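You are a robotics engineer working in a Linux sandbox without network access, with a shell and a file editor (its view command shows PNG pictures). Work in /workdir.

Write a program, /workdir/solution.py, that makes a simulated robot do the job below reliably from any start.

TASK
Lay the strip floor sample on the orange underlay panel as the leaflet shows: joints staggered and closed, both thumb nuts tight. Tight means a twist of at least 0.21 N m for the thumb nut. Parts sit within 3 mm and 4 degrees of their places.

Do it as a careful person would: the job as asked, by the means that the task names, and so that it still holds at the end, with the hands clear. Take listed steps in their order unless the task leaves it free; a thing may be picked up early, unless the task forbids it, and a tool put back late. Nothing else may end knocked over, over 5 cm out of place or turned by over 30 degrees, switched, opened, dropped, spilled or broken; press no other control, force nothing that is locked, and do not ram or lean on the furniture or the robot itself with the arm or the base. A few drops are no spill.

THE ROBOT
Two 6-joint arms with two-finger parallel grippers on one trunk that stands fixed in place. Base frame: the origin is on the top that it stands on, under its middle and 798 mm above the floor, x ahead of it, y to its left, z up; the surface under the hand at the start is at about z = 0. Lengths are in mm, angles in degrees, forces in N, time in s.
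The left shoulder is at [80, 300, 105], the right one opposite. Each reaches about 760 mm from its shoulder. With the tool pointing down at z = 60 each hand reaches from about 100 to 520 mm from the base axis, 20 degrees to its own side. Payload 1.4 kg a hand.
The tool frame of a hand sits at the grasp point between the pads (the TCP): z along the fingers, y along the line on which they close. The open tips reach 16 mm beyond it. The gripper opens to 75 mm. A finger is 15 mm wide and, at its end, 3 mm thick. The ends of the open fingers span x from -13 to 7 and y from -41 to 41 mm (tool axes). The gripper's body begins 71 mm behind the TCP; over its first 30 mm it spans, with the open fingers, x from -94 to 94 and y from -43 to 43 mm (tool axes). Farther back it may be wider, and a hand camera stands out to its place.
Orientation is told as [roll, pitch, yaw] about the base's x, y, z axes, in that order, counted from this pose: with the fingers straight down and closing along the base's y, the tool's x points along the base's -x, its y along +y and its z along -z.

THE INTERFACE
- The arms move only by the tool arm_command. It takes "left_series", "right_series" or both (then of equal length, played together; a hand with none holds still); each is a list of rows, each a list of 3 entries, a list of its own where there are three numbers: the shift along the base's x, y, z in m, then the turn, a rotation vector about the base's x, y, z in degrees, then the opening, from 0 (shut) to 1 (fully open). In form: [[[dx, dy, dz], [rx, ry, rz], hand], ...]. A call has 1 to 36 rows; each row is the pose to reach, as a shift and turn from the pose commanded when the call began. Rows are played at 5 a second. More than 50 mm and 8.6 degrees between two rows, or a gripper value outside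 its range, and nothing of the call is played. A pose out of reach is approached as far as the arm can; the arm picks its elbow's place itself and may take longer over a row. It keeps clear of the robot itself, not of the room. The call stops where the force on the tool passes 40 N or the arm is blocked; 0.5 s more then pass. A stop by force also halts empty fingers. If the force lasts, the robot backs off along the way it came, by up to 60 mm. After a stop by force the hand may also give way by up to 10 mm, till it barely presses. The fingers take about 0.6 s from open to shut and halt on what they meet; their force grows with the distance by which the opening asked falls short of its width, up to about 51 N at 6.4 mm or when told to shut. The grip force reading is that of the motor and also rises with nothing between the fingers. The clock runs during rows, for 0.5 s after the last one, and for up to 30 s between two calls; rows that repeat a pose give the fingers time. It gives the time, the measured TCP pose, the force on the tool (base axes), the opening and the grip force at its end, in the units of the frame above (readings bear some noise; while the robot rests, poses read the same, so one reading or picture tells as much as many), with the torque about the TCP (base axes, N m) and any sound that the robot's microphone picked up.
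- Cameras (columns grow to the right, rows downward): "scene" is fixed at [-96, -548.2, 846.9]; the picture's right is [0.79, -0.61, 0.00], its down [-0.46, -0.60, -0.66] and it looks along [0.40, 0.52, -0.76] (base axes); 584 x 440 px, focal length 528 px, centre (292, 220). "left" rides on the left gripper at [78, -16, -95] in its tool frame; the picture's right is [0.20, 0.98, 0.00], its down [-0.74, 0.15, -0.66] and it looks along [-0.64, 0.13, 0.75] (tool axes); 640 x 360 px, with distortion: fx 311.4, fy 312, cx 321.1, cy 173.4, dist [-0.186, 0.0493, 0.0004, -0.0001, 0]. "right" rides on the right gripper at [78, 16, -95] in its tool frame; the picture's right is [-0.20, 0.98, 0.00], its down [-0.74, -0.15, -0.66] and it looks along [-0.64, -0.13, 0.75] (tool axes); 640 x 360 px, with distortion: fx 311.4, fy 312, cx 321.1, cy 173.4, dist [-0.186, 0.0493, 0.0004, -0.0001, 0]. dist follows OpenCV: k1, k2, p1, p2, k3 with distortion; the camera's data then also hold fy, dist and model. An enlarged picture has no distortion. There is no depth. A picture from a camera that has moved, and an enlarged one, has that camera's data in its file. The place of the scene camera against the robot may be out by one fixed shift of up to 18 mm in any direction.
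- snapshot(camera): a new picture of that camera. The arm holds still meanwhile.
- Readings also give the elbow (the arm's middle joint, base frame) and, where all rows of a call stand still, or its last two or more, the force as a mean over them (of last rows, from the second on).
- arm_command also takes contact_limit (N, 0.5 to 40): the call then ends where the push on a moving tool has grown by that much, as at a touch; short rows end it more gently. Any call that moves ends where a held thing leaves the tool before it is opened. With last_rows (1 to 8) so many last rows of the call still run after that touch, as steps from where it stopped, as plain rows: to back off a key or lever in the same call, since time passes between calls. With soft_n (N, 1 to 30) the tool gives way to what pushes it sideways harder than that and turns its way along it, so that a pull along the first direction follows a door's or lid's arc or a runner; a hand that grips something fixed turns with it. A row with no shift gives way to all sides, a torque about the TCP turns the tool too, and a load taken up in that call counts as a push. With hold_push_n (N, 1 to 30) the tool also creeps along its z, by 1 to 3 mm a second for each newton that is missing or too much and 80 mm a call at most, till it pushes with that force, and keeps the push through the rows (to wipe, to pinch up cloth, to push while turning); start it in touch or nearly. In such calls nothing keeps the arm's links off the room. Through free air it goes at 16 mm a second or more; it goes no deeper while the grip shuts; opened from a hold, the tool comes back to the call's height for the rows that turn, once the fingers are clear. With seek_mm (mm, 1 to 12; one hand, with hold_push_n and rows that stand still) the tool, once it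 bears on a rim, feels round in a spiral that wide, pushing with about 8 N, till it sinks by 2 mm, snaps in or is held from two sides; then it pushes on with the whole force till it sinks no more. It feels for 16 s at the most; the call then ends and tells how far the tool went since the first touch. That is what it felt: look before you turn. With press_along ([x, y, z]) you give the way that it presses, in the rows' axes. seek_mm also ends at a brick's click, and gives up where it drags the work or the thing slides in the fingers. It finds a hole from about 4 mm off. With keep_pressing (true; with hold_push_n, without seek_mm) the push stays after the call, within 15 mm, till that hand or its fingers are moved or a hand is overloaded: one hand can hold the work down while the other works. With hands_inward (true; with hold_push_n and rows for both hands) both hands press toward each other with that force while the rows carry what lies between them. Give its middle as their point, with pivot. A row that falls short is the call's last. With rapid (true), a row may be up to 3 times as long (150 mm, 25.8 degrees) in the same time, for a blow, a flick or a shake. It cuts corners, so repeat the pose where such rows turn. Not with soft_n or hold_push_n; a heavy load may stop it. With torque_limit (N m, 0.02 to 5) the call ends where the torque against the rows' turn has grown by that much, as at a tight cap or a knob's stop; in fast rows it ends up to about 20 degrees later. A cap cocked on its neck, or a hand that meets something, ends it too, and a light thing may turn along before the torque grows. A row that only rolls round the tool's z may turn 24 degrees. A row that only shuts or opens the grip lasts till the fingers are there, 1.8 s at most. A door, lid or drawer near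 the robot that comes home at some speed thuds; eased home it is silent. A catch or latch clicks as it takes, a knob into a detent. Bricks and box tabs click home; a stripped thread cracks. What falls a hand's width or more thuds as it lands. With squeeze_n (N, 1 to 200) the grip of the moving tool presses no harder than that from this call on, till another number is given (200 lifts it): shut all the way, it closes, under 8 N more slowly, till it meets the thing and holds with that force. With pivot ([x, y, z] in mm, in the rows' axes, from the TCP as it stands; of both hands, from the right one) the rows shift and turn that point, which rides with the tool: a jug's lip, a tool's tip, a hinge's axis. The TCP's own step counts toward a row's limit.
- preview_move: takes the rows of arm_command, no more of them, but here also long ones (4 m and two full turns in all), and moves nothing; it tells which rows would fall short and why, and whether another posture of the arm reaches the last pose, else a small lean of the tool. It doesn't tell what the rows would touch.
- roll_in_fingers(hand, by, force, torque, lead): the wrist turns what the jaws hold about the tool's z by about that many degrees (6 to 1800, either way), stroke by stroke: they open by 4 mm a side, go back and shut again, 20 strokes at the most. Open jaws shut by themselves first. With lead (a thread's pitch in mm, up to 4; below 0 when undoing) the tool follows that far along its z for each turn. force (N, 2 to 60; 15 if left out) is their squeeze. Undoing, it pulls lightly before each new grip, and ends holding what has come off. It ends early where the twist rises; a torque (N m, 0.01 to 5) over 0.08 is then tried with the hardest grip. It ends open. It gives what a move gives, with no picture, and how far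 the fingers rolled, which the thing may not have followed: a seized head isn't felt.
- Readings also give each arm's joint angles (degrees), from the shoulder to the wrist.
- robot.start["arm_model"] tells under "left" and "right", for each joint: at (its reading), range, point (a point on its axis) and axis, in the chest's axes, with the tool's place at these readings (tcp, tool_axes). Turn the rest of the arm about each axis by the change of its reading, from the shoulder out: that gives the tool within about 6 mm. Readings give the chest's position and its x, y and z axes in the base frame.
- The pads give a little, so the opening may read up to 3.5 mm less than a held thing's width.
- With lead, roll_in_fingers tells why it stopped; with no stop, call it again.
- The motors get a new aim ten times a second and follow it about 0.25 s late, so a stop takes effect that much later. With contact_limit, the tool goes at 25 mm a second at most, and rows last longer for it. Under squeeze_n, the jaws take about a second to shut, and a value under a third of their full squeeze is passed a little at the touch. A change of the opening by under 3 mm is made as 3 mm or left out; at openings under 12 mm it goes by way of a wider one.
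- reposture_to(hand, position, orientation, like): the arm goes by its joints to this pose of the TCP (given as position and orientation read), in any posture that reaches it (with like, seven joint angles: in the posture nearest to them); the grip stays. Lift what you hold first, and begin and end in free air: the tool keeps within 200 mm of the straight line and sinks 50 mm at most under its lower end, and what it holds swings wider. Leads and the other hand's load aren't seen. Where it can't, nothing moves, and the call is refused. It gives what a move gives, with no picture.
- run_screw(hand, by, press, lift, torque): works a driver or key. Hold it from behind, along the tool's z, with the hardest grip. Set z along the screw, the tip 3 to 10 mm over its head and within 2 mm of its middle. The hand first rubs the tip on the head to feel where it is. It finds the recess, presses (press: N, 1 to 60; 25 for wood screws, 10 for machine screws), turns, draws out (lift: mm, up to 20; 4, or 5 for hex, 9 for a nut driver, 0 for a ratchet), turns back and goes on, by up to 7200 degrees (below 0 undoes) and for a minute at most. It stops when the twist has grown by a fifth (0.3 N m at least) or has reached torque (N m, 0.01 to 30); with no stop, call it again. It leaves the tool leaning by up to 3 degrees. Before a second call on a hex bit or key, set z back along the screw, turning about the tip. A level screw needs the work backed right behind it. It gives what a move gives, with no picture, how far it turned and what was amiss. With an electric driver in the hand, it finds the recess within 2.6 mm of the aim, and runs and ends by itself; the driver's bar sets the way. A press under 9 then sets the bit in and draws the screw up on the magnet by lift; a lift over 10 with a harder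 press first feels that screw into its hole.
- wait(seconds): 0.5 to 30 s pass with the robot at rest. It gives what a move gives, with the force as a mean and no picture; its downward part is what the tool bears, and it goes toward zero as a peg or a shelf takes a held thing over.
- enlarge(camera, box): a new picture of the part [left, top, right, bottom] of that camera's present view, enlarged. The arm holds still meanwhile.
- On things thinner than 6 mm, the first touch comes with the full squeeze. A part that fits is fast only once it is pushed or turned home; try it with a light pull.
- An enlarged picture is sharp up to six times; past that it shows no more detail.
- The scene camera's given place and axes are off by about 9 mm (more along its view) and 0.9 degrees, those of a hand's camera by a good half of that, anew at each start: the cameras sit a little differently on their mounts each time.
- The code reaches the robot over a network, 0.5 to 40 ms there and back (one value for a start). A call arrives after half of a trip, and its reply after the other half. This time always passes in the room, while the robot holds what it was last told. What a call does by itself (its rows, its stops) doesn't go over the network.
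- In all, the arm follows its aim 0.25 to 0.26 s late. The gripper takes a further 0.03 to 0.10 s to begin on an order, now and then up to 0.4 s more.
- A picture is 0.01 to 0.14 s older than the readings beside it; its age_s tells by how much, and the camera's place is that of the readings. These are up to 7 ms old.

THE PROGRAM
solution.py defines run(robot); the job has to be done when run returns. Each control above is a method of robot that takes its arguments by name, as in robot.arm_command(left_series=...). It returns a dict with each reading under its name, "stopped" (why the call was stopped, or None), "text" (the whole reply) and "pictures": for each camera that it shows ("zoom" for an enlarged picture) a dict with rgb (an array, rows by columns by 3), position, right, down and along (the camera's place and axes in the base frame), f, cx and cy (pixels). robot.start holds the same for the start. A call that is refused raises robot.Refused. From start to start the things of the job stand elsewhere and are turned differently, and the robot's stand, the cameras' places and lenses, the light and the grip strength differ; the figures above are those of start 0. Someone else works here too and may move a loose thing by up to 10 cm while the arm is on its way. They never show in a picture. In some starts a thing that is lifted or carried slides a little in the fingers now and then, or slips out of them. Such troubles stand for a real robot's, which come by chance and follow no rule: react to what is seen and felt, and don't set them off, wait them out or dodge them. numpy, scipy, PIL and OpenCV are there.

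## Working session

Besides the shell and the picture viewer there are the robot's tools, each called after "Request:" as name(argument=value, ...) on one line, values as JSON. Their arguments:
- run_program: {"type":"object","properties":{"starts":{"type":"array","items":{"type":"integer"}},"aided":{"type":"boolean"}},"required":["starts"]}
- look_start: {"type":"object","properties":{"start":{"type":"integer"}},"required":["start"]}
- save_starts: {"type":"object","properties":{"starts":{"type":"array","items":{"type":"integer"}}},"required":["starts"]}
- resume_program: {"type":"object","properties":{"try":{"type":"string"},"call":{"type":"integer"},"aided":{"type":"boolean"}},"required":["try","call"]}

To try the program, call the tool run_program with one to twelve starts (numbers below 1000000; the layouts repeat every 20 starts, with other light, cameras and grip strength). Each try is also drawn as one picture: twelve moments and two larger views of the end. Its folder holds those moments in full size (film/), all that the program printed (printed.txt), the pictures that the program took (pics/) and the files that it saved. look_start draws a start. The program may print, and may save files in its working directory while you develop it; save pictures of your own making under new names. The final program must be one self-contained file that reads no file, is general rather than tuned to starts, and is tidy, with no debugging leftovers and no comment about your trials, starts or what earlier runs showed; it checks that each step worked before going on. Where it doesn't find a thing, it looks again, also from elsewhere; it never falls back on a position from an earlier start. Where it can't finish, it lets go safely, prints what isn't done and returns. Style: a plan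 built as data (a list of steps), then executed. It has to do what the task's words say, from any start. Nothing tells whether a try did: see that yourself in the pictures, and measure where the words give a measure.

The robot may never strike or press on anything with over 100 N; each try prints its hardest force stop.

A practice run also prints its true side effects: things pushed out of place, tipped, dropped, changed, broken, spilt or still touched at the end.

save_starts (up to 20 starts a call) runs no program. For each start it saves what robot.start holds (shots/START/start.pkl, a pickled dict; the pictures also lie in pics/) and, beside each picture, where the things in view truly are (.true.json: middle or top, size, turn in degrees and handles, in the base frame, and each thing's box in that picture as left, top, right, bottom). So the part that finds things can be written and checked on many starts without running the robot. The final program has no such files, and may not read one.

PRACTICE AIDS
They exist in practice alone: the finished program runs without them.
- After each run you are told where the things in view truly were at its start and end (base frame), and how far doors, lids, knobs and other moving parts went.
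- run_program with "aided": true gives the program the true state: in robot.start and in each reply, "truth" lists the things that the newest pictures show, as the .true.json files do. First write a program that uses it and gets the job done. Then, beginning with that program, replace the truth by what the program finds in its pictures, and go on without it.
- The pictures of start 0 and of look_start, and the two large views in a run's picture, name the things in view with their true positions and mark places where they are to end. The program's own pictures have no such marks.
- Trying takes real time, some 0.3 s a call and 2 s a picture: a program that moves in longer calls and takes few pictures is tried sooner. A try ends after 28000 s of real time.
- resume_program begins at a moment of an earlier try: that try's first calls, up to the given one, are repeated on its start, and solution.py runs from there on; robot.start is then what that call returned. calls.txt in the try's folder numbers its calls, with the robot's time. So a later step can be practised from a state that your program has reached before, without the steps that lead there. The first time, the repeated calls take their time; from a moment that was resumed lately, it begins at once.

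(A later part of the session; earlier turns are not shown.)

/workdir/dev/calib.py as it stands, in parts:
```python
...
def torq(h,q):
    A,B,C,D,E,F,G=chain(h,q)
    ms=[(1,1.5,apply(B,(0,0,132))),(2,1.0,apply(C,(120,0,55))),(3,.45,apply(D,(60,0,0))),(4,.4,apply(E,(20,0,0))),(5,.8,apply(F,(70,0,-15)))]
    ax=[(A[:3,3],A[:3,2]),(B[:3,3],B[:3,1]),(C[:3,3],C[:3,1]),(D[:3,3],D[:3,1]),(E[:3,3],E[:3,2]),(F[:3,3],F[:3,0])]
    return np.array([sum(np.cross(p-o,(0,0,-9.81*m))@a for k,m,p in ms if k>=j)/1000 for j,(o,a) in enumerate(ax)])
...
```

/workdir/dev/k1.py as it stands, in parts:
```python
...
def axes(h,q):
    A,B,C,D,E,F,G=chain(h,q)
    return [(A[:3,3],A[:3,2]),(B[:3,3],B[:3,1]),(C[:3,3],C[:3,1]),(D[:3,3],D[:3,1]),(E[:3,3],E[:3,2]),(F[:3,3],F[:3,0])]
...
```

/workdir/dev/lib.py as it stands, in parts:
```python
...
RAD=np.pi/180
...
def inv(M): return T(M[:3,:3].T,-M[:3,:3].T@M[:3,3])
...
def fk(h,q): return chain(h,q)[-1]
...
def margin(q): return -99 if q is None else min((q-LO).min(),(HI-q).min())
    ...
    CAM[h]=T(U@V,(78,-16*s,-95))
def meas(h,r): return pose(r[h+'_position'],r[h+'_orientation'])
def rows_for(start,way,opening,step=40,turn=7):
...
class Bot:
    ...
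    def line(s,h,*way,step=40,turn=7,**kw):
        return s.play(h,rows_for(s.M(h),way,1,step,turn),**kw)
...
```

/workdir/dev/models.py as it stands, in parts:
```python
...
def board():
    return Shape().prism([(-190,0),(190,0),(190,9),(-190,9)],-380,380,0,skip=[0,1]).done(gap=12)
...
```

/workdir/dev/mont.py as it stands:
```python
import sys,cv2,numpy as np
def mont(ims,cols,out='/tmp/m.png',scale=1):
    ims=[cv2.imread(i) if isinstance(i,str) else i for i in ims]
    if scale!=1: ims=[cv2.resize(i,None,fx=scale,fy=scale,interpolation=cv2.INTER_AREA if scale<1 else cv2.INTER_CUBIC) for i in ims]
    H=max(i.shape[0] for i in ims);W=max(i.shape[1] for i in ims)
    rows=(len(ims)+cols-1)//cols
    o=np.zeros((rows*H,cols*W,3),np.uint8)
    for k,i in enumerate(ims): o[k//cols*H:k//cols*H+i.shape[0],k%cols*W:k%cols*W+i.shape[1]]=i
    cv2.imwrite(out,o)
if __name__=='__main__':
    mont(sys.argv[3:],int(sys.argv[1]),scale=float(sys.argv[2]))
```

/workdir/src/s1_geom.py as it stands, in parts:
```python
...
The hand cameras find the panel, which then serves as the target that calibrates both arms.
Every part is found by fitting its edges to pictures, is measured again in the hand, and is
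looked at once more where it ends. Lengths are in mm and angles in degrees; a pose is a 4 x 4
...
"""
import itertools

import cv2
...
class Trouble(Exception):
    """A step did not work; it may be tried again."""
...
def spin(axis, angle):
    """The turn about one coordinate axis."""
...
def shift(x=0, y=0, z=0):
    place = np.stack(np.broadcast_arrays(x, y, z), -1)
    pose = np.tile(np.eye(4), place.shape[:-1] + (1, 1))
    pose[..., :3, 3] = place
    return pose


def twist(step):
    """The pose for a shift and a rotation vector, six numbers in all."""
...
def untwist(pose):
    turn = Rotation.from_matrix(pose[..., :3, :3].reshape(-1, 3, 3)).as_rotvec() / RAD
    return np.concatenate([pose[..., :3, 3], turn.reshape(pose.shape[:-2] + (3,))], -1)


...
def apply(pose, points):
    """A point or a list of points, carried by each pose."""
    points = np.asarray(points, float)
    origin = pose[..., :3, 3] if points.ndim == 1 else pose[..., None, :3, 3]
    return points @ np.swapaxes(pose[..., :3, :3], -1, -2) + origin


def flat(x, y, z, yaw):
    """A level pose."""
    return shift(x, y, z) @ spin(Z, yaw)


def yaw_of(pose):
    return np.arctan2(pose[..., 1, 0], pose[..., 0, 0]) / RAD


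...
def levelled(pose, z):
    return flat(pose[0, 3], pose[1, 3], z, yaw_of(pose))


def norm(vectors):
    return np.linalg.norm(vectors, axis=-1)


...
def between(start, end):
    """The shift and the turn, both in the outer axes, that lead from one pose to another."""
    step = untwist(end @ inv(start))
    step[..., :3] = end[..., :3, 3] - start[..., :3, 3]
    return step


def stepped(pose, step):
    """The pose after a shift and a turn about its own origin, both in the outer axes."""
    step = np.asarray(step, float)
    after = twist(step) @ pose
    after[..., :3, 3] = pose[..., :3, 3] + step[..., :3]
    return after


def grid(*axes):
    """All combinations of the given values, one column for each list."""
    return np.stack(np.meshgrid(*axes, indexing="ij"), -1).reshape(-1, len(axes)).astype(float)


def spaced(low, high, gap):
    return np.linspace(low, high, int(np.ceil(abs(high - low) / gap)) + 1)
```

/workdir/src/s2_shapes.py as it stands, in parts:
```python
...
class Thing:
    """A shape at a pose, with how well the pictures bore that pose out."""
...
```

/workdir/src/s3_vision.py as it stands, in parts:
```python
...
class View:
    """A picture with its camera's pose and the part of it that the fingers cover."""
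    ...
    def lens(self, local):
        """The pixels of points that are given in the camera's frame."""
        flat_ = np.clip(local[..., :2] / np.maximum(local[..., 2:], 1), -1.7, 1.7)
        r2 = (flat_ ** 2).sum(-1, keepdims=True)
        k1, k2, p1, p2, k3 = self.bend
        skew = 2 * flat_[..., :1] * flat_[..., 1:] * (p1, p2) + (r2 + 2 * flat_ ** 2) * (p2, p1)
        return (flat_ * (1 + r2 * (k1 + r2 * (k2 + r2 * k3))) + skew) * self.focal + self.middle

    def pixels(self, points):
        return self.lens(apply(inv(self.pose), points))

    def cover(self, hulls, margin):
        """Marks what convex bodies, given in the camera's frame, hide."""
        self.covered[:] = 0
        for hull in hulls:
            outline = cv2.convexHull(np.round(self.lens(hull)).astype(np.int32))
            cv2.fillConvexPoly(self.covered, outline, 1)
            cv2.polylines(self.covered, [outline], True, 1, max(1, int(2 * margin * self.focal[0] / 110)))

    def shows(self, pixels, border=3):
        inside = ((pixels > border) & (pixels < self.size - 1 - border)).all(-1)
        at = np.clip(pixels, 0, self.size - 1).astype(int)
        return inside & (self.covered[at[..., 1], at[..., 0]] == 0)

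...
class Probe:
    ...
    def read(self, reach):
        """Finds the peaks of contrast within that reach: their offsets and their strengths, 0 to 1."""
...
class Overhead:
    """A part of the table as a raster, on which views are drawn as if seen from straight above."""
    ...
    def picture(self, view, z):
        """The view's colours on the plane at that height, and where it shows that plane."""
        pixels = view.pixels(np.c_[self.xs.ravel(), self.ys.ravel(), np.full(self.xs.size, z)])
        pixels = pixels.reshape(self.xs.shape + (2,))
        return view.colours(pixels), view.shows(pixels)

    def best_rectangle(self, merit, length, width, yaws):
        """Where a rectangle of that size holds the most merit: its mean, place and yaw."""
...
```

```bash
cd /workdir/src && cat > s4_arm.py <<'E'
# ---------------------------------------------------------------- arms

FULL_OPENING = 75.0
LOWEST_JOINTS = np.array([-148, -88, 2, -88, -88, -118.0])
HIGHEST_JOINTS = np.array([148, 118, 175, 88, 88, 118.0])
FINGERS_DOWN = spin(Y, 180)
# Link masses (kg) and their places, from the upper arm outward.
MASSES = [(1.5, (0, 0, 132)), (1.0, (120, 0, 55)), (0.45, (60, 0, 0)), (0.4, (20, 0, 0)), (0.8, (70, 0, -15))]
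# What the readings leave out, as standard deviations: joint offsets, the camera's mount, the
# arm's foot, and the give of the joints in degrees per N m.
ERROR_SPREAD = np.array([3] * 6 + [3] * 3 + [0.3] * 3 + [10] * 3 + [1.5] * 3 + [0.3] * 6, float)
# A finger's sections: z, the x of its back edge, and its thickness.
FINGER = np.array([(-71, -60, 12), (-56, -60, 24), (-22, -38, 12), (-2, -24, 5), (9, -13, 3.6), (16, -5, 3)])
FINGER_FRONT = 7.0


def finger_points(low, high, gap):
    """Points on the faces of the finger on the +y side, with its pad at y = 0."""
    rows = []
    for z in spaced(low, high, gap):
        back, thickness = (np.interp(z, FINGER[:, 0], FINGER[:, column]) for column in (1, 2))
        rows.append(grid(spaced(back, FINGER_FRONT, gap), (0, thickness), [z]))
    return np.concatenate(rows)


def both_fingers(points, opening):
    points = points + (0, opening / 2, 0)
    return np.r_[points, points * (1, -1, 1)]


FINGER_ENDS, FINGER_ROOTS = finger_points(-22, 16, 3.8), finger_points(-71, -28, 11)
GRIPPER_BODY = np.r_[grid(spaced(-94, 94, 13), spaced(-43, 43, 13), [-71]),
                     grid(spaced(-94, 100, 25), (-58, 58), (-101, -125)),
                     grid((-94, 100), spaced(-58, 58, 25), (-101, -125))]


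class Arm:
    """One arm: its geometry, the errors of its readings, and the calls that move it."""

    def __init__(self, robot, name):
        self.robot, self.name = robot, name
        self.side = 1 if name == "left" else -1
        self.foot = shift(60, 300 * self.side, 0)
        self.mount = shift(78, -16 * self.side, -95) @ spin(Z, 90 - 11.7 * self.side) @ spin(X, -41.03)
        self.errors = np.zeros(len(ERROR_SPREAD))
        self.load = None
        self.opening = FULL_OPENING
        self.take_note(robot.start)
        self.aim = None

    def links(self, q):
        """The frames of the six joints and of the tool, as the readings count them."""
        offsets = [self.foot @ shift(z=105), shift(20), shift(z=264) @ spin(Y, -90), shift(245, 0, 60), shift(74),
                   np.eye(4)]
        frames = [np.eye(4)]
        for offset, axis, angle in zip(offsets, (Z, Y, Y, Y, Z, X), np.moveaxis(q, -1, 0)):
            frames.append(frames[-1] @ offset @ spin(axis, angle))
        return frames[1:] + [frames[-1] @ shift(166.3, 0, -44) @ spin(Y, 90)]

    def read_pose(self, q):
        return self.links(q)[-1]

    def read_joints(self, pose):
        """The joint angles for a tool pose as it is read; far beyond the limits if out of reach."""
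        wrist = apply(pose, (44, 0, -166.3) * np.array([-1, 1, 1])) - apply(self.foot, (0, 0, 105))
        azimuth = np.arctan2(wrist[..., Y], wrist[..., X])
        hand = spin(Z, -azimuth / RAD) @ pose @ spin(Y, -90)
        pitch = np.arctan2(-hand[..., 2, 0], hand[..., 0, 0])
        out = np.hypot(wrist[..., X], wrist[..., Y]) - 20 - 74 * np.cos(pitch)
        up = wrist[..., Z] + 74 * np.sin(pitch)
        upper, fore, span = 264, np.hypot(245, 60), np.hypot(out, up)
        cosine = (upper ** 2 + span ** 2 - fore ** 2) / (2 * upper * span)
        shoulder = np.arctan2(out, up) - np.arccos(np.clip(cosine, -1, 1))
        forearm = np.arctan2(60, 245) - np.arctan2(up - upper * np.cos(shoulder), out - upper * np.sin(shoulder))
        q = np.stack([azimuth, shoulder, forearm - shoulder + np.pi / 2, pitch - forearm,
                      np.arcsin(np.clip(hand[..., 1, 0], -1, 1)), np.arctan2(-hand[..., 1, 2], hand[..., 1, 1])], -1)
        return np.where(np.abs(cosine)[..., None] > 0.995, 999, q / RAD)

    def weights(self, q):
        """The torques of gravity on the joints, in N m."""
        frames = self.links(q)
        moments = [mass * apply(frame, place) for frame, (mass, place) in zip(frames[1:], MASSES)]
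        torques = [np.zeros(np.shape(q)[:-1])]
        for j, axis in enumerate((Y, Y, Y, Z, X)):
            frame = frames[j + 1]
            lever = sum(moments[j:]) - sum(mass for mass, _ in MASSES[j:]) * frame[..., :3, 3]
            torques.append((lever[..., X] * frame[..., Y, axis] - lever[..., Y] * frame[..., X, axis]) * 9.81e-3)
        return np.stack(torques, -1)

    def tool(self, q, errors=None):
        """Where the tool truly is at these readings."""
        errors = self.errors if errors is None else errors
        true_joints = q + errors[..., :6] + errors[..., 18:] * self.weights(q)
        return self.foot @ twist(errors[..., 12:18]) @ inv(self.foot) @ self.read_pose(true_joints)

    def camera_in_tool(self, errors=None):
        return self.mount @ twist((self.errors if errors is None else errors)[..., 6:12])

    def camera(self, q, errors=None):
        return self.tool(q, errors) @ self.camera_in_tool(errors)

    def joints(self, pose):
        """The readings at which the tool truly has this pose."""
        foot = self.foot @ twist(self.errors[12:18]) @ inv(self.foot)
        q = self.read_joints(inv(foot) @ pose) - self.errors[:6]
        return q - self.errors[18:] * self.weights(q)

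    def leeway(self, q):
        """The least distance of a joint from its limit."""
        return np.minimum(np.minimum(q, q + self.errors[:6] - 2) - LOWEST_JOINTS + 0,
                          HIGHEST_JOINTS - np.maximum(q, q + self.errors[:6] - 2)).min(-1)

    def bones(self, q):
        """The middles of balls that together hold the arm and its hand."""
        frames = self.links(q + self.errors[:6])
        spots = [(1, [(0, 0, 60), (0, 0, 160)]), (2, [(0, 0, 0), (80, 0, 50), (160, 0, 60)]), (3, [(0, 0, 0)]),
                 (4, [(0, 0, 0)]), (6, [(-44, 0, -110), (10, 0, -105), (60, 0, -105), (-15, 0, -35)])]
        return np.concatenate([apply(frames[link], places) for link, places in spots], -2)

    def blinds(self):
        """The convex pieces of the hand that its own camera sees, in that camera's frame."""
        pieces = [finger_points(low, high, 100) for low, high in zip(FINGER[:-1, 0], FINGER[1:, 0])]
        hulls = [half for piece in pieces for half in np.split(both_fingers(piece, self.width), 2)]
        hulls.append(grid((-94, -20), spaced(-60, 60, 20), (-71, -101)))
        return [apply(inv(self.camera_in_tool()), hull) for hull in hulls]

    # -- calls

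    def take_note(self, reply):
        roll, pitch, yaw = reply[self.name + "_orientation"]
        pose = shift(*reply[self.name + "_position"]) @ spin(Z, yaw) @ spin(Y, pitch) @ spin(X, roll) @ FINGERS_DOWN
        self.q = self.read_joints(pose)
        self.width = reply[self.name + "_width"]
        self.reply = reply

    @property
    def pose(self):
        return self.tool(self.q)

    def play(self, poses, **options):
        """Sends the tool through poses as they are read, and tells what stopped it, if anything."""
        for first in range(0, len(poses), 36):
            batch = poses[first:first + 36]
            rows = [[(step[:3] / 1000).tolist(), step[3:].tolist(), self.opening / FULL_OPENING]
                    for step in between(self.read_pose(self.aim), batch)]
            self.take_note(self.robot.arm_command(**{self.name + "_series": rows}, **options))
            self.aim = self.read_joints(batch[-1])
            dev.motion(self, batch, options)  #dev
            if self.reply["stopped"]:
                self.aim = self.q
                return self.reply["stopped"]
        return None

    def follow(self, path, speed=220.0, turn_rate=40.0, rest=0, **options):
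        """Goes along finely spaced joint angles at a speed in mm/s, then rests for some rows."""
        poses = self.read_pose(np.r_[[self.aim], path])
        steps = between(poses[:-1], poses[1:])
        rows = np.r_[0, np.cumsum(np.maximum(norm(steps[:, :3]) / speed, norm(steps[:, 3:]) / turn_rate)) * 5]
        marks = np.linspace(0, rows[-1], int(rows[-1]) + 2)[1:]
        joints = np.stack([np.interp(marks, rows, column) for column in np.r_[[self.aim], path].T], -1)
        return self.play(self.read_pose(np.r_[joints, np.tile(joints[-1], (rest, 1))]), **options)

    def anchor(self, q):
        """Goes to joint angles by a call that names the pose outright, so that the aim is known."""
        pose = self.read_pose(q)
        angles = Rotation.from_matrix((pose @ inv(FINGERS_DOWN))[:3, :3]).as_euler("xyz", degrees=True)
        self.take_note(self.robot.reposture_to(hand=self.name, position=pose[:3, 3].tolist(),
                                               orientation=angles.tolist()))
        self.aim = q
E
python3 - <<'E'
import re
s=open('/workdir/src/s4_arm.py').read()
s=s.replace("apply(pose, (44, 0, -166.3) * np.array([-1, 1, 1]))","apply(pose, (-44, 0, -166.3))")
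s=s.replace("""        return np.minimum(np.minimum(q, q + self.errors[:6] - 2) - LOWEST_JOINTS + 0,
                          HIGHEST_JOINTS - np.maximum(q, q + self.errors[:6] - 2)).min(-1)""","""        true = q + self.errors[:6]
        return np.minimum(np.minimum(q, true + 2) - LOWEST_JOINTS, HIGHEST_JOINTS - np.maximum(q, true - 2)).min(-1)""")
open('/workdir/src/s4_arm.py','w').write(s)
E
cat > /workdir/build.py <<'E'
import sys,glob
final='final' in sys.argv
out=[]
for f in sorted(glob.glob('/workdir/src/s*.py')):
    L=open(f).read().rstrip('\n').split('\n')
    if final: L=[l for l in L if not l.rstrip().endswith('#dev')]
    out.append('\n'.join(L))
txt='\n\n\n'.join(out)+'\n'
if not final:
    txt=txt.replace('import itertools\n','import itertools, sys\nsys.path.insert(0,"/workdir/dev")\nimport hooks as dev\n',1)+'\ndev.attach(globals())\n'
    for a in sys.argv[1:]:
        if a.endswith('.py'): txt+='\n'+open(a).read()
open('/workdir/dev/sol.py','w').write(txt)
if 'lib' not in sys.argv: open('/workdir/solution.py','w').write(txt)
E
cat > /workdir/dev/hooks.py <<'E'
import pickle,time,os,numpy as np,cv2
np.set_printoptions(precision=2,suppress=True,linewidth=200)
G={};MOT=[];LOG=[];N=[0];T0=time.process_time()
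def attach(g): G['g']=g
def motion(arm,batch,options):
    r=arm.reply
    MOT.append(dict(arm=arm.name,rows=arm.read_joints(batch),q=arm.q,force=r.get(arm.name+'_wrist_force'),torque=r.get(arm.name+'_torque'),opt=options,stopped=r['stopped'],clock=r['clock'],load=arm.load is not None,width=arm.width))
    if r['stopped']: print('   STOP',arm.name,r['clock'],r['stopped'])
def say(*a): print('   ',*a,flush=True)
def cpu(): return round(time.process_time()-T0,1)
def save(name,obj): pickle.dump(obj,open(name,'wb'))
def draw(view,things,scale=1,cover=True,colour=(0,255,0),others=()):
    g=G['g'];im=cv2.resize(view.rgb[:,:,::-1],None,fx=scale,fy=scale,interpolation=cv2.INTER_CUBIC)
    if cover:
        c,_=cv2.findContours(cv2.resize(view.covered,None,fx=scale,fy=scale,interpolation=cv2.INTER_NEAREST),cv2.RETR_LIST,cv2.CHAIN_APPROX_SIMPLE);cv2.drawContours(im,c,-1,(255,255,0),1)
    for t in things:
        i,_=g['visible_edges'](t,view,[o for o in list(things)+list(others) if o is not t])
        if not len(i): continue
        sh=t.shape;A,B=[view.pixels(g['apply'](t.pose,sh.points[i]+sh.steps[i]*f)) for f in(-.25,.25)]
        for a,b in zip(A,B): cv2.line(im,tuple((((a+.5)*scale-.5)*16).astype(int)),tuple((((b+.5)*scale-.5)*16).astype(int)),colour,1,cv2.LINE_AA,4)
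    return im
E
cd /workdir; python3 build.py lib; python3 - <<'E'
import sys,pickle;sys.path.insert(0,'dev')
import lib,calib,sol,numpy as np,cv2
from sol import *
from mont import mont
class R: start=pickle.load(open('shots/0/start.pkl','rb'))
XX=pickle.load(open('/tmp/X.pkl','rb'))
ims=[]
for h in('left','right'):
    a=Arm(R,h);q=np.array([20,10,80,60,25,-40.]);a.errors=XX['start0',h]
    print(abs(a.read_pose(q)-lib.fk(h,q)).max(),a.read_joints(a.read_pose(q)),abs(a.weights(q)-calib.torq(h,q)).max(),untwist(inv(a.camera(q))@calib.camera(h,q,a.errors)),a.joints(a.tool(q)))
    print(a.errors)
    L=[l for l in pickle.load(open('runs/006_start0/log.pkl','rb')) if l['cam']==h]
    for l in L[3:5]:
        a.take_note(l['read']);v=View(l['pic'],a.camera(a.q));v.cover(a.blinds(),0)
        ims.append(dev.draw(v,[Thing(PANEL,flat(327,56,9,-89))]))
mont(ims,2)
E
```

```text
1.1102230246251565e-16 [ 20.  10.  80.  60.  25. -40.] 2.220446049250313e-16 [ 0.01 -0.    0.   -0.07 -0.13  0.15] [ 20.  10.  80.  60.  25. -40.]
[  0.46   0.24   0.61  -3.84  -1.66  -3.93  -2.18  -5.34   1.66  -0.19  -0.25  -0.17 -14.93   4.36   0.34   0.4   -0.92   0.11  -0.     0.03  -0.1    0.44   0.4    1.86]
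1.1102230246251565e-16 [ 20.  10.  80.  60.  25. -40.] 4.440892098500626e-16 [-0.02 -0.01 -0.   -0.07  0.13 -0.15] [ 20.    10.    80.    60.01  25.   -40.  ]
[ 0.32  0.37 -1.44  1.26 -1.67 -0.67  0.79 -1.29 -6.43  0.13  0.   -0.04  2.01  1.68 -3.46 -0.2  -0.96  0.08  0.    0.04  0.13  0.2   0.44  0.25]
```

View /tmp/m.png

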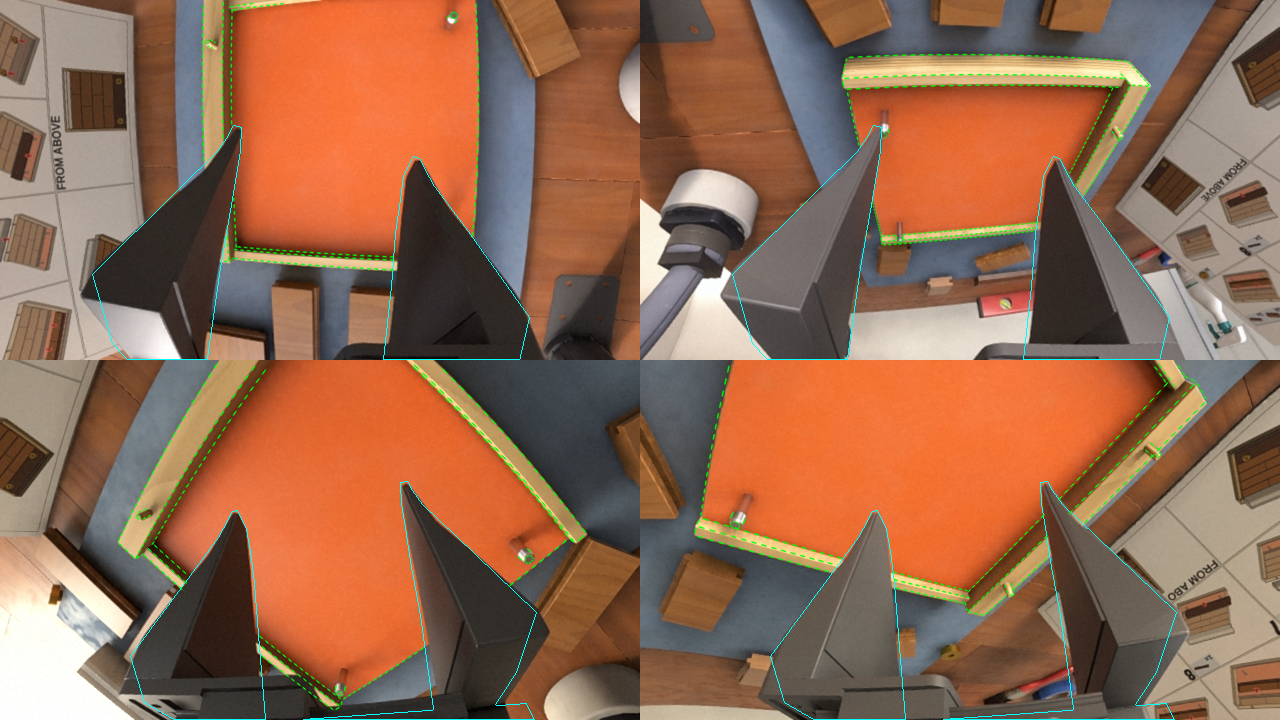

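```bash
cd /workdir/src && python3 - <<'E'
s=open('s4_arm.py').read()
s=s.replace("FINGER = np.array([(-71, -60, 12), (-56, -60, 24), (-22, -38, 12),","FINGER = np.array([(-71, -60, 14), (-56, -60, 27), (-22, -38, 12),")
s=s.replace("hulls.append(grid((-94, -20), spaced(-60, 60, 20), (-71, -101)))","hulls.append(grid((-70, -30), spaced(-60, 60, 20), (-58, -101)))")
open('s4_arm.py','w').write(s)
E
cat > s5_cell.py <<'E'
# ---------------------------------------------------------------- the work place

class Ground:
    """The height of whatever stands on the table, in cells of a millimetre."""

    LOW, HIGH = np.array([-150, -850]), np.array([850, 850])
    XS, YS = np.arange(LOW[0], HIGH[0])[:, None], np.arange(LOW[1], HIGH[1])[None]

    def __init__(self, things, board, leaflet_known):
        """What hasn't been looked at yet is taken to be tall."""
        heights = np.zeros(self.HIGH - self.LOW, np.float32)
        if board is None:
            heights[:] = 90
        else:
            heights[:] = 55
            for spot, radius in [(thing.centre, thing.shape.radius + 55) for thing in things]:
                cv2.circle(heights, self.cell(spot), int(radius), 0, -1)
            outline = apply(board.pose, grid((-500, 500), (-260, 330), [0]))
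            cv2.fillConvexPoly(heights, cv2.convexHull(np.array([self.cell(p) for p in outline])), 0)
        if not leaflet_known:
            foot = 530 if board is None else board.pose[X, 3] + 205
            heights = np.maximum(heights, np.clip((self.XS - foot) * 2.3, 0, 280).astype(np.float32))
        heights[np.hypot(self.XS, self.YS) < 55] = 1000
        for thing in things:
            for box in thing.shape.boxes:
                self.draw(heights, apply(thing.pose, box), thing.pose[:3, :3])
        self.maps = {0: heights}

    def cell(self, point):
        return tuple(int(v) for v in np.round(point[:2] - self.LOW)[::-1])

    def draw(self, heights, corners, axes):
        low = np.clip(np.floor(corners[:, :2].min(0)).astype(int) - self.LOW, 0, heights.shape)
        high = np.clip(np.ceil(corners[:, :2].max(0)).astype(int) + 1 - self.LOW, 0, heights.shape)
        patch = heights[low[0]:high[0], low[1]:high[1]]
        if not patch.size:
            return
        inside = np.zeros(patch.shape, np.uint8)
        outline = np.round(corners[:, :2] - self.LOW - low)[:, ::-1].astype(np.int32)
        cv2.fillConvexPoly(inside, cv2.convexHull(outline), 1)
        xs, ys = self.XS[low[0]:high[0]], self.YS[:, low[1]:high[1]]
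        top = np.full(patch.shape, corners[:, Z].max())
        for normal in np.r_[axes.T, -axes.T]:
            if normal[Z] > 0.2:
                top = np.minimum(top, ((corners @ normal).max() - normal[X] * xs - normal[Y] * ys) / normal[Z])
        np.maximum(patch, top * inside, out=patch)

    def room(self, points, margin):
        """The least height of a list of points over everything that lies within the margin."""
        if margin not in self.maps:
            square = round(margin * 0.41)
            grown = cv2.dilate(self.maps[0], np.ones((2 * square + 1,) * 2, np.uint8))
            cross = cv2.getStructuringElement(cv2.MORPH_CROSS, (3, 3))
            self.maps[margin] = cv2.dilate(grown, cross, iterations=margin - square)
        at = np.clip(points[..., :2] - self.LOW + 0.5, 0, self.HIGH - self.LOW - 1).astype(np.int32)
        return (points[..., Z] - self.maps[margin][at[..., 0], at[..., 1]]).min(-1)


class Cell:
    """The robot and what is known about the table before it."""

    HIGH_POSTURE = np.array([-8, 88, 62.0])
    BALL = np.r_[np.eye(3), -np.eye(3)] * 50

    def __init__(self, robot):
        self.robot = robot
        self.arms = [Arm(robot, "left"), Arm(robot, "right")]
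        self.panel = self.board = self.leaflet = None
        self.parts, self.laid = [], []
        self.random = np.random.default_rng(0)
        self.chart = None

    def other(self, arm):
        return self.arms[arm is self.arms[0]]

    def fixtures(self):
        return [thing for thing in (self.panel, self.board, self.leaflet) if thing]

    def things(self):
        return self.fixtures() + self.parts + self.laid

    def ground(self, without=None):
        """The height map as things stand now."""
        things = [thing for thing in self.things() if thing is not without]
        key = np.round([thing.pose for thing in things], 1).tobytes()
        if self.chart is None or self.chart[0] != key:
            self.chart = key, Ground(things, self.board, self.leaflet is not None)
        return self.chart[1]

    # -- moving

    def headroom(self, arm, q):
        """How high the arm, its hand and what it holds stay over everything near."""
        points = np.r_[both_fingers(np.r_[FINGER_ENDS[::9], FINGER_ROOTS[::3]], arm.width), GRIPPER_BODY[::2]]
        if arm.load:
            shape = arm.load.shape
            outline = grid(*(spaced(low, high, 20) for low, high in zip(shape.low, shape.high)))
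            points = np.r_[points, apply(arm.load.pose, outline)]
        balls = (arm.bones(q)[..., 4:8, None, :] + self.BALL).reshape(np.shape(q)[:-1] + (-1, 3))
        return self.ground().room(np.concatenate([apply(arm.tool(q), points), balls], -2), 18)

    def gap(self, arm, q, other_q=None):
        """How far the arm keeps from the other one."""
        other = self.other(arm)
        theirs = other.bones(other.q if other_q is None else other_q)
        return norm(arm.bones(q)[..., None, :] - theirs[..., None, :, :]).min((-1, -2)) - 125

    def route(self, arm, start, goal):
        """Joint angles that lead from start to goal over everything, as low as is safe."""
        def raised(q, share):
            return np.r_[q[0], q[1:4] + (self.HIGH_POSTURE - q[1:4]) * share, q[4:]]

        for first, second in ((0, 0), (0.25, 0), (0, 0.25), (0.25, 0.25), (0.6, 0.25), (0.25, 0.6), (0.6, 0.6), (1, 1)):
            corners = [start, raised(start, first), raised(goal, second), goal]
            path = np.concatenate([np.linspace(a, b, int(np.abs(b - a).max() / 1.5) + 2)[1:]
                                   for a, b in zip(corners, corners[1:])])
            room = self.headroom(arm, np.r_[[start], path])
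            away = [np.abs(path - end)[:, :5].max(1) * 0.8 for end in (start, goal)]
            needed = np.minimum(30, np.minimum(room[0] + away[0], room[-1] + away[1])) - 3
            if (room[1:] > needed).all() and self.gap(arm, path).min() > min(0, self.gap(arm, start) - 1):
                return path
        return None

    def travel(self, arm, goal, rest=1):
        """Takes the arm through free air to these joint angles, with the other arm out of its way."""
        path = self.route(arm, arm.aim, goal)
        if path is None and not self.parked(self.other(arm)):
            self.park(self.other(arm))
            path = self.route(arm, arm.aim, goal)
        if path is None:
            raise Trouble("no free way for the %s arm" % arm.name)
        stopped = arm.follow(path, rest=rest)
        if stopped or norm(between(arm.read_pose(goal), arm.read_pose(arm.q))[:3]) > 30:
            raise Trouble("the %s arm didn't get through: %s" % (arm.name, stopped))

    def parking(self, arm):
        return np.r_[55 * arm.side, self.HIGH_POSTURE, 0, 0]

    def parked(self, arm):
        return np.abs(arm.q - self.parking(arm))[:4].max() < 5

    def park(self, arm):
        goal = np.r_[self.parking(arm)[:5], arm.q[5]]
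        path = self.route(arm, arm.aim, goal)
        if path is None or arm.follow(path):
            raise Trouble("the %s arm can't get out of the way" % arm.name)

    # -- looking

    def look(self, arm):
        """A picture from the hand's camera."""
        view = View(self.robot.snapshot(camera=arm.name)["pictures"][arm.name], arm.camera(arm.q))
        view.arm, view.q = arm, arm.q
        view.cover(arm.blinds(), 2 if arm.errors.any() else 7)
        return view

    def postures(self, arm, count):
        """Random safe postures in which the camera looks down on the table."""
        low, high = (-85, -35, 40, 10, -65, -112), (85, 50, 130, 84, 65, 112)
        q = self.random.uniform(low, high, (count, 6))
        camera = arm.camera(q)
        q = q[(camera[:, Z, Z] < -0.6) & (camera[:, Z, 3] > 200) & (camera[:, X, 3] > 130) & (arm.leeway(q) > 3)]
        return q[(self.headroom(arm, q) > 45) & (self.gap(arm, q, self.parking(self.other(arm))) > 30)]

    def prospect(self, arm, q, points):
        """Which points the camera would show from each posture, and how far away they would be."""
        view = View(self.robot.start["pictures"][arm.name], np.eye(4))
        view.cover(arm.blinds(), 3)
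        local = apply(inv(arm.camera(q)), points)
        return view.shows(view.lens(local), 12), norm(local)

    def in_order(self, arm, postures):
        """The postures in an order that makes for short ways."""
        pending, order = list(postures), [arm.q]
        while pending:
            order.append(pending.pop(int(np.argmin([np.abs(q - order[-1]).max() for q in pending]))))
        return order[1:]

    def scan(self, arm, spots, count):
        """Takes that many pictures, chosen so that each spot is seen steeply and more than once."""
        pool = self.postures(arm, 5000)
        shown, distance = self.prospect(arm, pool, spots)
        height = arm.camera(pool)[:, Z, 3:]
        worth = shown * np.minimum(1, 330 / distance) * (height / distance) ** 2
        total, chosen = np.zeros(len(spots)), []
        for _ in range(count):
            best = int(np.argmax(np.sqrt(total + worth + 0.05).sum(1)))
            total, worth[best] = total + worth[best], 0
            chosen.append(pool[best])
        views = []
        for q in self.in_order(arm, chosen):
            self.travel(arm, q, rest=2)
            views.append(self.look(arm))
        return views


def spot_panel(view):
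    """The panel as one picture shows it, found by its orange underlay, or None."""
    overhead = Overhead((120, -480), (680, 480), 5)
    colours, shown = overhead.picture(view, BOARD_TOP + UNDERLAY)
    red, green, blue = np.moveaxis(colours, -1, 0)
    orange = np.where(shown, red - green, 0)
    if shown.sum() < 1500:
        return None
    level = 0.72 * np.percentile(orange[shown], 96)
    merit = np.where(shown, np.clip((orange - level) / 15, -1, 1), 0)
    mean, x, y, yaw = overhead.best_rectangle(merit, 240, 236, range(0, 90, 4))
    if mean < 0.3:
        return None
    tries = []
    for quarter in range(4):
        panel = Thing(PANEL, flat(x, y, BOARD_TOP, yaw + 90 * quarter) @ shift(y=11))
        for spread in ((10, 10, 12, 3, 3, 2.5), (3, 3, 5, 1.5, 1.5, 0.7)):
            fit(panel, [view], spread)
        tries.append(panel)
    tries.sort(key=lambda panel: -panel.score)
    dev.say('spot', round(mean, 2), x, y, yaw, [(round(p.score, 2), p.seen) for p in tries])  #dev
    return tries[0] if tries[0].score > max(0.55, tries[1].score + 0.06) else None


class Calibration:
    """Finds the errors of both arms' readings, and the panel's pose, from pictures of the panel."""

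    COUNT = len(ERROR_SPREAD)
    SPREAD = np.r_[ERROR_SPREAD, ERROR_SPREAD, 200, 200, 100]
    UNMODELLED = np.diag(np.array([0.5, 0.5, 0.4, 0.07, 0.07, 0.05]) ** 2)

    def __init__(self, cell):
        self.cell, self.sightings = cell, []
        self.state, self.covariance = np.zeros(len(self.SPREAD)), np.diag(self.SPREAD ** 2)
        self.first_pose = None

    def panel_pose(self, state):
        return self.first_pose @ flat(state[..., -3], state[..., -2], 0, state[..., -1])

    def expected(self, arm, q, state):
        """The panel's pose in the camera's frame."""
        first = self.COUNT * self.cell.arms.index(arm)
        return inv(arm.camera(q, state[..., first:first + self.COUNT])) @ self.panel_pose(state)

    def slopes(self, arm, q):
        """How the panel, as seen from each posture, would move in its own frame with the unknowns."""
        nudged = self.expected(arm, q[..., None, :], self.state + np.eye(len(self.state)) * 0.01)
        return np.swapaxes(untwist(inv(self.expected(arm, q, self.state))[..., None, :, :] @ nudged), -1, -2) * 100

    def add(self, view, panel):
        if self.first_pose is None:
            self.first_pose = levelled(panel.pose, BOARD_TOP)
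        noise = 6 * np.linalg.inv(panel.information + np.eye(6) * 1e-3) + self.UNMODELLED
        self.sightings.append((view, inv(view.pose) @ panel.pose, np.linalg.cholesky(np.linalg.inv(noise)).T))
        self.solve()

    def misses(self, state):
        rows = []
        for arm in self.cell.arms:
            own = [sighting for sighting in self.sightings if sighting[0].arm is arm]
            if own:
                q, seen, weight = (np.array(column) for column in zip(*[(v.q, s, w) for v, s, w in own]))
                miss = untwist(inv(self.expected(arm, q, state[..., None, :])) @ seen)
                rows.append((weight @ miss[..., None])[..., 0])
        return np.concatenate(rows, -2)

    def solve(self):
        """Least squares in which a picture counts the less, the worse it agrees with the rest."""
        for number in range(5):
            miss = self.misses(self.state + np.r_[[0 * self.state], np.eye(len(self.state)) * 0.01])
            trust = 1 / np.sqrt(1 + (miss[0] ** 2).sum(-1, keepdims=True) / 25) if number > 1 else 1
            miss = (miss * trust).reshape(len(miss), -1)
            slope = (miss[1:] - miss[0]).T * 100
            self.covariance = np.linalg.inv(slope.T @ slope + np.diag(self.SPREAD ** -2.0))
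            self.state = self.state - self.covariance @ (slope.T @ miss[0] + self.state / self.SPREAD ** 2)
        for number, arm in enumerate(self.cell.arms):
            arm.errors = self.state[number * self.COUNT:(number + 1) * self.COUNT]
        self.cell.panel = Thing(PANEL, self.panel_pose(self.state))

    def knows(self, arm):
        return sum(view.arm is arm for view, _, _ in self.sightings)

    def learn(self, view):
        """Looks for the panel where it should be in the view, and learns from where it is."""
        view.pose = view.arm.camera(view.q)
        slope = self.slopes(view.arm, view.q)
        panel = fit(Thing(PANEL, self.cell.panel.pose), [view], slope @ self.covariance @ slope.T + 4 * self.UNMODELLED)
        if panel.seen > 110 and panel.score > 0.4:
            fit(panel, [view], (2, 2, 3, 0.7, 0.7, 0.5))
        dev.say('learn', view.arm.name, round(panel.score, 2), panel.seen, untwist(inv(self.cell.panel.pose) @ panel.pose))  #dev
        if panel.seen > 110 and panel.score > 0.55:
            self.add(view, panel)

    def start(self, views):
        """Finds the panel in some of one arm's views."""
        for view in views:
            view.pose = view.arm.camera(view.q)
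        found = [(spot_panel(view), view) for view in views]
        found = sorted((pair for pair in found if pair[0]), key=lambda pair: -pair[0].score * pair[0].seen)
        if found and self.first_pose is not None:
            found = [pair for pair in found if abs(untwist(inv(self.cell.panel.pose) @ pair[0].pose)[5]) < 25]
        if found:
            self.add(found[0][1], found[0][0])
            for view in views:
                if view is not found[0][1]:
                    self.learn(view)
        return bool(found)

    def refine(self, arm, count):
        """Takes pictures of the panel from the postures that tell most, and returns them."""
        cell, views = self.cell, []
        pool = cell.postures(arm, 9000)
        rim = grid((-125, 0, 125), (-125, 0, 120), [UNDERLAY])
        shown, distance = cell.prospect(arm, pool, apply(cell.panel.pose, rim))
        pool = pool[(shown.sum(1) >= 6) & (distance[:, 4] < 430)][:250]
        slopes, covariance, chosen = self.slopes(arm, pool), self.covariance, []
        for _ in range(min(count, len(pool))):
            totals = slopes @ covariance @ np.swapaxes(slopes, 1, 2) + 2 * self.UNMODELLED
            best = int(np.argmax(np.linalg.slogdet(totals)[1]))
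            gain = covariance @ slopes[best].T
            covariance = covariance - gain @ np.linalg.solve(totals[best], gain.T)
            chosen.append(pool[best])
        for q in cell.in_order(arm, chosen):
            cell.travel(arm, q, rest=2)
            views.append(cell.look(arm))
            self.learn(views[-1])
        return views


def calibrate(cell):
    """Finds the panel and calibrates both arms on it; returns the pictures taken on the way."""
    for arm in cell.arms:
        arm.aim = arm.q
        arm.follow(np.linspace(arm.q, np.r_[arm.q[0], cell.HIGH_POSTURE, arm.q[4:]], 20))
        arm.anchor(cell.parking(arm))
    calibration, views = Calibration(cell), []
    for arm in cell.arms:
        spots = grid(spaced(130, 680, 50), spaced(-150, 620, 50) * arm.side, [15])
        own = cell.scan(arm, spots, 6)
        views += own
        for _ in range(3):
            if calibration.start(own):
                break
            own = cell.scan(arm, grid(spaced(200, 560, 40), spaced(-300, 300, 40), [15]), 3)
            views += own
        else:
            raise Trouble("the %s camera doesn't find the panel" % arm.name)
        for count in (6, 3, 3):
            if count == 6 or calibration.knows(arm) < 7:
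                views += calibration.refine(arm, count)
        if calibration.knows(arm) < 5:
            raise Trouble("the %s arm could not be calibrated" % arm.name)
        cell.park(arm)
    for view in views:
        view.pose = view.arm.camera(view.q)
        view.cover(view.arm.blinds(), 2)
    dev.say('misses', (calibration.misses(calibration.state) ** 2).sum(-1), calibration.state)  #dev
    return views
E
cat > /workdir/dev/x_survey.py <<'E'
def run(robot):
    cell=Cell(robot)
    raw=[];look=Cell.look
    def look2(self,arm):
        v=look(self,arm);raw.append(v);return v
    Cell.look=look2
    try:
        views=calibrate(cell)
        print('panel',cell.panel.pose[:3,3],yaw_of(cell.panel.pose),'clock',cell.arms[1].reply['clock'],'cpu',dev.cpu())
    finally:
        out=[dict(arm=v.arm.name,q=v.q,pic=dict(rgb=v.rgb,f=v.focal[0],fy=v.focal[1],cx=v.middle[0]+.5,cy=v.middle[1]+.5,dist=v.bend)) for v in raw]
        dev.save('survey.pkl',dict(views=out,errors=[a.errors for a in cell.arms],panel=cell.panel and cell.panel.pose,start=robot.start,mot=dev.MOT))
E
cd /workdir; python3 build.py dev/x_survey.py; export OMP_NUM_THREADS=1 OPENBLAS_NUM_THREADS=1; cat > dev/fake.py <<'E'
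# kinematic stand-in for the robot, with blank pictures
import pickle,numpy as np,sol
from scipy.spatial.transform import Rotation
class Fake:
    def __init__(s,n=0):
        s.start=pickle.load(open(f'/workdir/shots/{n}/start.pkl','rb'));s.r=dict(s.start);s.t=0
        s.M={}
        for h in('left','right'):
            a=sol.Arm(s,h);s.M[h]=a.read_pose(a.q)
    def rep(s):
        for h,M in s.M.items():
            s.r[h+'_position']=M[:3,3].tolist();s.r[h+'_orientation']=Rotation.from_matrix((M@sol.inv(sol.FINGERS_DOWN))[:3,:3]).as_euler('xyz',degrees=True).tolist()
        s.r['clock']=s.t;return dict(s.r)
    def arm_command(s,**k):
        for h in s.M:
            if h+'_series' in k:
                R=k[h+'_series'];P=[s.M[h]]+[sol.stepped(s.M[h],np.r_[np.array(r[0])*1000,r[1]]) for r in R]
                d=sol.between(np.array(P[:-1]),np.array(P[1:]));assert sol.norm(d[:,:3]).max()<50 and sol.norm(d[:,3:]).max()<8.6,d
                s.M[h]=P[-1];s.t+=len(R)*.2+.5
        return s.rep()
    def reposture_to(s,hand,position,orientation):
        r,p,y=orientation;s.M[hand]=sol.shift(*position)@sol.spin(2,y)@sol.spin(1,p)@sol.spin(0,r)@sol.FINGERS_DOWN;return s.rep()
    def snapshot(s,camera): return s.start
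E
cd dev; python3 - <<'E'
from fake import *
from sol import *
import time
r=Fake();c=Cell(r)
for arm in c.arms:
    arm.aim = arm.q
    arm.follow(np.linspace(arm.q, np.r_[arm.q[0], c.HIGH_POSTURE, arm.q[4:]], 20))
    arm.anchor(c.parking(arm));print(arm.pose[:3,3],c.headroom(arm,arm.q))
arm=c.arms[0];t=time.time()
vs=c.scan(arm,grid(spaced(130, 680, 50), spaced(-150, 620, 50) * arm.side, [15]),6)
print(time.time()-t,r.t)
for v in vs: print(v.q,v.eye,v.pose[:3,2])
cal=Calibration(c);cal.first_pose=flat(391,-50,9,-90);c.panel=Thing(PANEL,cal.first_pose)
t=time.time();vs=cal.refine(arm,6);print(time.time()-t,r.t)
for v in vs: print(v.q,v.eye,v.pose[:3,2])
import resource;print(resource.getrusage(0).ru_maxrss/1000)
E
```

```text
[247.78 568.18 251.61] 146.54413189187056
[ 247.78 -568.18  251.61] 146.54413189187056
0.06701183319091797 22.0
[-10.86 -21.79  86.73  81.4  -33.03 -69.17] [164.25 138.23 435.46] [ 0.65  0.01 -0.76]
[ 17.95 -25.4   80.33  83.65 -28.58 -97.73] [245.18 214.52 494.85] [ 0.39  0.32 -0.86]
[  -3.82   -5.8    53.3    76.08  -31.61 -111.93] [283.22 156.14 584.25] [ 0.58  0.03 -0.82]
[  16.07  -15.14  108.61   75.16  -52.56 -110.7 ] [346.03 254.86 385.7 ] [-0.09 -0.3  -0.95]
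[  31.31  -29.18  119.68   54.09  -50.46 -109.77] [298.19 299.01 397.47] [ 0.33 -0.06 -0.94]
[ -7.96   3.81 111.01  80.65  51.5   83.88] [326.24 394.31 303.83] [-0.03  0.21 -0.98]
    learn left 0.35 309 [ 68.44 -10.39 -47.68   1.39   5.85   7.03]
    learn left 0.44 353 [ 12.06  27.33 -35.74  -0.94   5.49   0.21]Traceback (most recent call last):
  File "<stdin>", line 14, in <module>
  File "/workdir/dev/sol.py", line 1000, in refine
    cell.travel(arm, q, rest=2)
    ~~~~~~~~~~~^^^^^^^^^^^^^^^^
  File "/workdir/dev/sol.py", line 811, in travel
    raise Trouble("no free way for the %s arm" % arm.name)
sol.Trouble: no free way for the left arm
```

```bash
cd /workdir/dev; export OMP_NUM_THREADS=1 OPENBLAS_NUM_THREADS=1; wc -l ../src/*; python3 - <<'E'
from fake import *
from sol import *
import time
r=Fake();c=Cell(r)
for arm in c.arms:
    arm.aim = arm.q
    arm.anchor(c.parking(arm))
arm=c.arms[0]
pool=c.postures(arm,5000);print(len(pool))
bad=0
for i in range(60):
    p=c.route(arm,pool[i],pool[i+1])
    if p is None:
        bad+=1;path=np.linspace(pool[i],pool[i+1],12);print(pool[i],pool[i+1],c.headroom(arm,path).round(),c.gap(arm,path).min())
print(bad)
E
```

```text
  120 ../src/s1_geom.py
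  159 ../src/s2_shapes.py
  222 ../src/s3_vision.py
  169 ../src/s4_arm.py
  354 ../src/s5_cell.py
 1024 total
236
0
```

```bash
cd /workdir/dev; export OMP_NUM_THREADS=1 OPENBLAS_NUM_THREADS=1; python3 - <<'E'
from fake import *
from sol import *
import time
r=Fake();c=Cell(r)
for arm in c.arms:
    arm.aim = arm.q
    arm.anchor(c.parking(arm))
arm=c.arms[0]
pool=c.postures(arm,30000);print(len(pool))
bad=0
for i in range(600):
    p=c.route(arm,pool[i],pool[i+1])
    if p is None:
        bad+=1;path=np.linspace(pool[i],pool[i+1],12);print(pool[i],pool[i+1],c.headroom(arm,path).round(),c.gap(arm,path).min())
print(bad)
E
```

```text
1514
[-52.51   4.14  87.41  72.87  -7.75 -83.52] [-74.86  -3.7  101.66  69.78  12.22  61.54] [  80.   72.   66. -731.   58.   58.   56.   51.   48.   47.   48.   50.] 178.02302120130804
[ 51.29  23.95  81.36  28.82 -18.98 -78.21] [-78.69  15.33  88.41  82.18  64.06  94.49] [ 51.  27.  11.   6.   7.   1.   7.  24.  50.  81.  94. 105.] 137.41930212583816
2
```

```bash
cd /workdir/src && python3 - <<'E'
s=open('s5_cell.py').read()
s=s.replace("""            return np.r_[q[0], q[1:4] + (self.HIGH_POSTURE - q[1:4]) * share, q[4:]]

        for first, second in ((0, 0), (0.25, 0), (0, 0.25), (0.25, 0.25), (0.6, 0.25), (0.25, 0.6), (0.6, 0.6), (1, 1)):
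            corners""","""            if share > 1:
                return np.r_[np.clip(q[0], -40, 40), self.HIGH_POSTURE + (-15, 0, 10), 0, q[5]]
            return np.r_[q[0], q[1:4] + (self.HIGH_POSTURE - q[1:4]) * share, q[4:]]

        for first, second in sorted(itertools.product((0, 0.25, 0.6, 1, 2), repeat=2), key=sum):
            corners""")
s=s.replace('''    def in_order(self, arm, postures):
        """The postures in an order that makes for short ways."""
        pending, order = list(postures), [arm.q]
        while pending:
            order.append(pending.pop(int(np.argmin([np.abs(q - order[-1]).max() for q in pending]))))
        return order[1:]
''','''    def tour(self, arm, postures):
        """Gives a picture from each of the postures that can be got to, the nearest first."""
        pending = list(postures)
        while pending:
            q = pending.pop(int(np.argmin([np.abs(q - arm.q).max() for q in pending])))
            if self.route(arm, arm.aim, q) is not None:
                self.travel(arm, q, rest=2)
                yield self.look(arm)
''')
s=s.replace('''        views = []
        for q in self.in_order(arm, chosen):
            self.travel(arm, q, rest=2)
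            views.append(self.look(arm))
        return views
''','''        return list(self.tour(arm, chosen))
''')
s=s.replace('''        for q in cell.in_order(arm, chosen):
            cell.travel(arm, q, rest=2)
            views.append(cell.look(arm))
            self.learn(views[-1])
''','''        for view in cell.tour(arm, chosen):
            self.learn(view)
            views.append(view)
''')
s=s.replace("pool = self.postures(arm, 5000)","pool = self.postures(arm, 16000)").replace("pool = cell.postures(arm, 9000)","pool = cell.postures(arm, 16000)")
s=s.replace("""        return q[(self.headroom(arm, q) > 45) & (self.gap(arm, q, self.parking(self.other(arm))) > 30)]""","""        room = np.concatenate([self.headroom(arm, some) for some in np.array_split(q, 8)])
        return q[(room > 45) & (self.gap(arm, q, self.parking(self.other(arm))) > 30)]""")
s=s.replace("low, high = (-85, -35, 40, 10, -65, -112), (85, 50, 130, 84, 65, 112)","low, high = (-70, -30, 50, 35, -65, -112), (70, 45, 125, 84, 65, 112)")
open('s5_cell.py','w').write(s)
E
cd /workdir; python3 build.py dev/x_survey.py; cd dev;  export OMP_NUM_THREADS=1 OPENBLAS_NUM_THREADS=1; python3 - <<'E'
from fake import *
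from sol import *
import time
r=Fake();c=Cell(r)
for arm in c.arms:
    arm.aim = arm.q
    arm.anchor(c.parking(arm))
arm=c.arms[0];t=time.time()
vs=c.scan(arm,grid(spaced(130, 680, 50), spaced(-150, 620, 50) * arm.side, [15]),6)
print(time.time()-t,r.t)
for v in vs: print(v.q,v.eye,v.pose[:3,2])
cal=Calibration(c);cal.first_pose=flat(391,-50,9,-90);c.panel=Thing(PANEL,cal.first_pose)
t=time.time();vs=cal.refine(arm,6);print(time.time()-t,r.t)
for v in vs: print(v.q,v.eye,v.pose[:3,2])
import resource;print(resource.getrusage(0).ru_maxrss/1000)
E
```

```text
0.24645018577575684 18.6
[-10.43   2.12  78.32  81.89  45.25 100.02] [358.07 384.6  435.16] [ 0.33  0.01 -0.94]
[ -37.34    2.6    51.11   83.89   -6.94 -105.83] [239.76  10.91 498.11] [ 0.56  0.19 -0.81]
[  -3.15   -4.23   61.09   78.76  -31.61 -111.93] [323.48 156.66 538.6 ] [ 0.39  0.05 -0.92]
[  26.83   -8.73   76.02   73.33  -37.38 -109.49] [356.72 303.92 501.77] [ 0.3   0.14 -0.94]
[  58.15  -17.45  111.4    80.95  -50.92 -110.97] [297.31 447.9  370.25] [ 0.06 -0.36 -0.93]
[  25.79  -24.87  116.4    64.2   -50.46 -109.77] [313.43 284.03 389.19] [ 0.15 -0.18 -0.97]
    learn left 0.13 366 [-100.88   21.55    5.89   -2.55   -5.68  -15.  ]
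    learn left 0.18 358 [-96.86  11.26 -30.83  -6.66  -0.86 -74.67]
    learn left 0.39 187 [ 37.17 -11.24 -13.37   1.21   3.05  -7.23]
    learn left 0.18 151 [ 43.97  72.8    5.17   3.15  -0.74 -44.21]
    learn left 0.13 206 [ -14.61 -111.91   57.18    5.95   -4.94    2.19]
    learn left 0.31 234 [ 84.19  -9.66 -38.97   0.63   5.54  31.85]
0.47612476348876953 37.400000000000006
[ -1.3   -6.06 116.03  68.37 -57.53 -71.3 ] [276.36 170.11 329.07] [ 0.1  -0.29 -0.95]
[-50.44 -25.52 118.55  39.69  -1.66 -92.24] [138.36  11.54 309.32] [ 0.77  0.04 -0.64]
[ -30.24    7.85   57.97   78.99   -4.7  -111.36] [332.98   9.78 444.44] [ 0.39  0.34 -0.86]
[-27.58  40.33  59.84  61.78 -54.92 -93.56] [417.44 -30.84 313.98] [-0.   -0.29 -0.96]
[-67.38  -1.54 107.58  75.98  50.43  83.02] [270.52 135.   332.39] [ 0.24 -0.09 -0.97]
[-37.59 -19.53 100.47  79.64 -11.63 108.93] [315.99 233.84 301.21] [-0.38 -0.7  -0.6 ]
149.948
```

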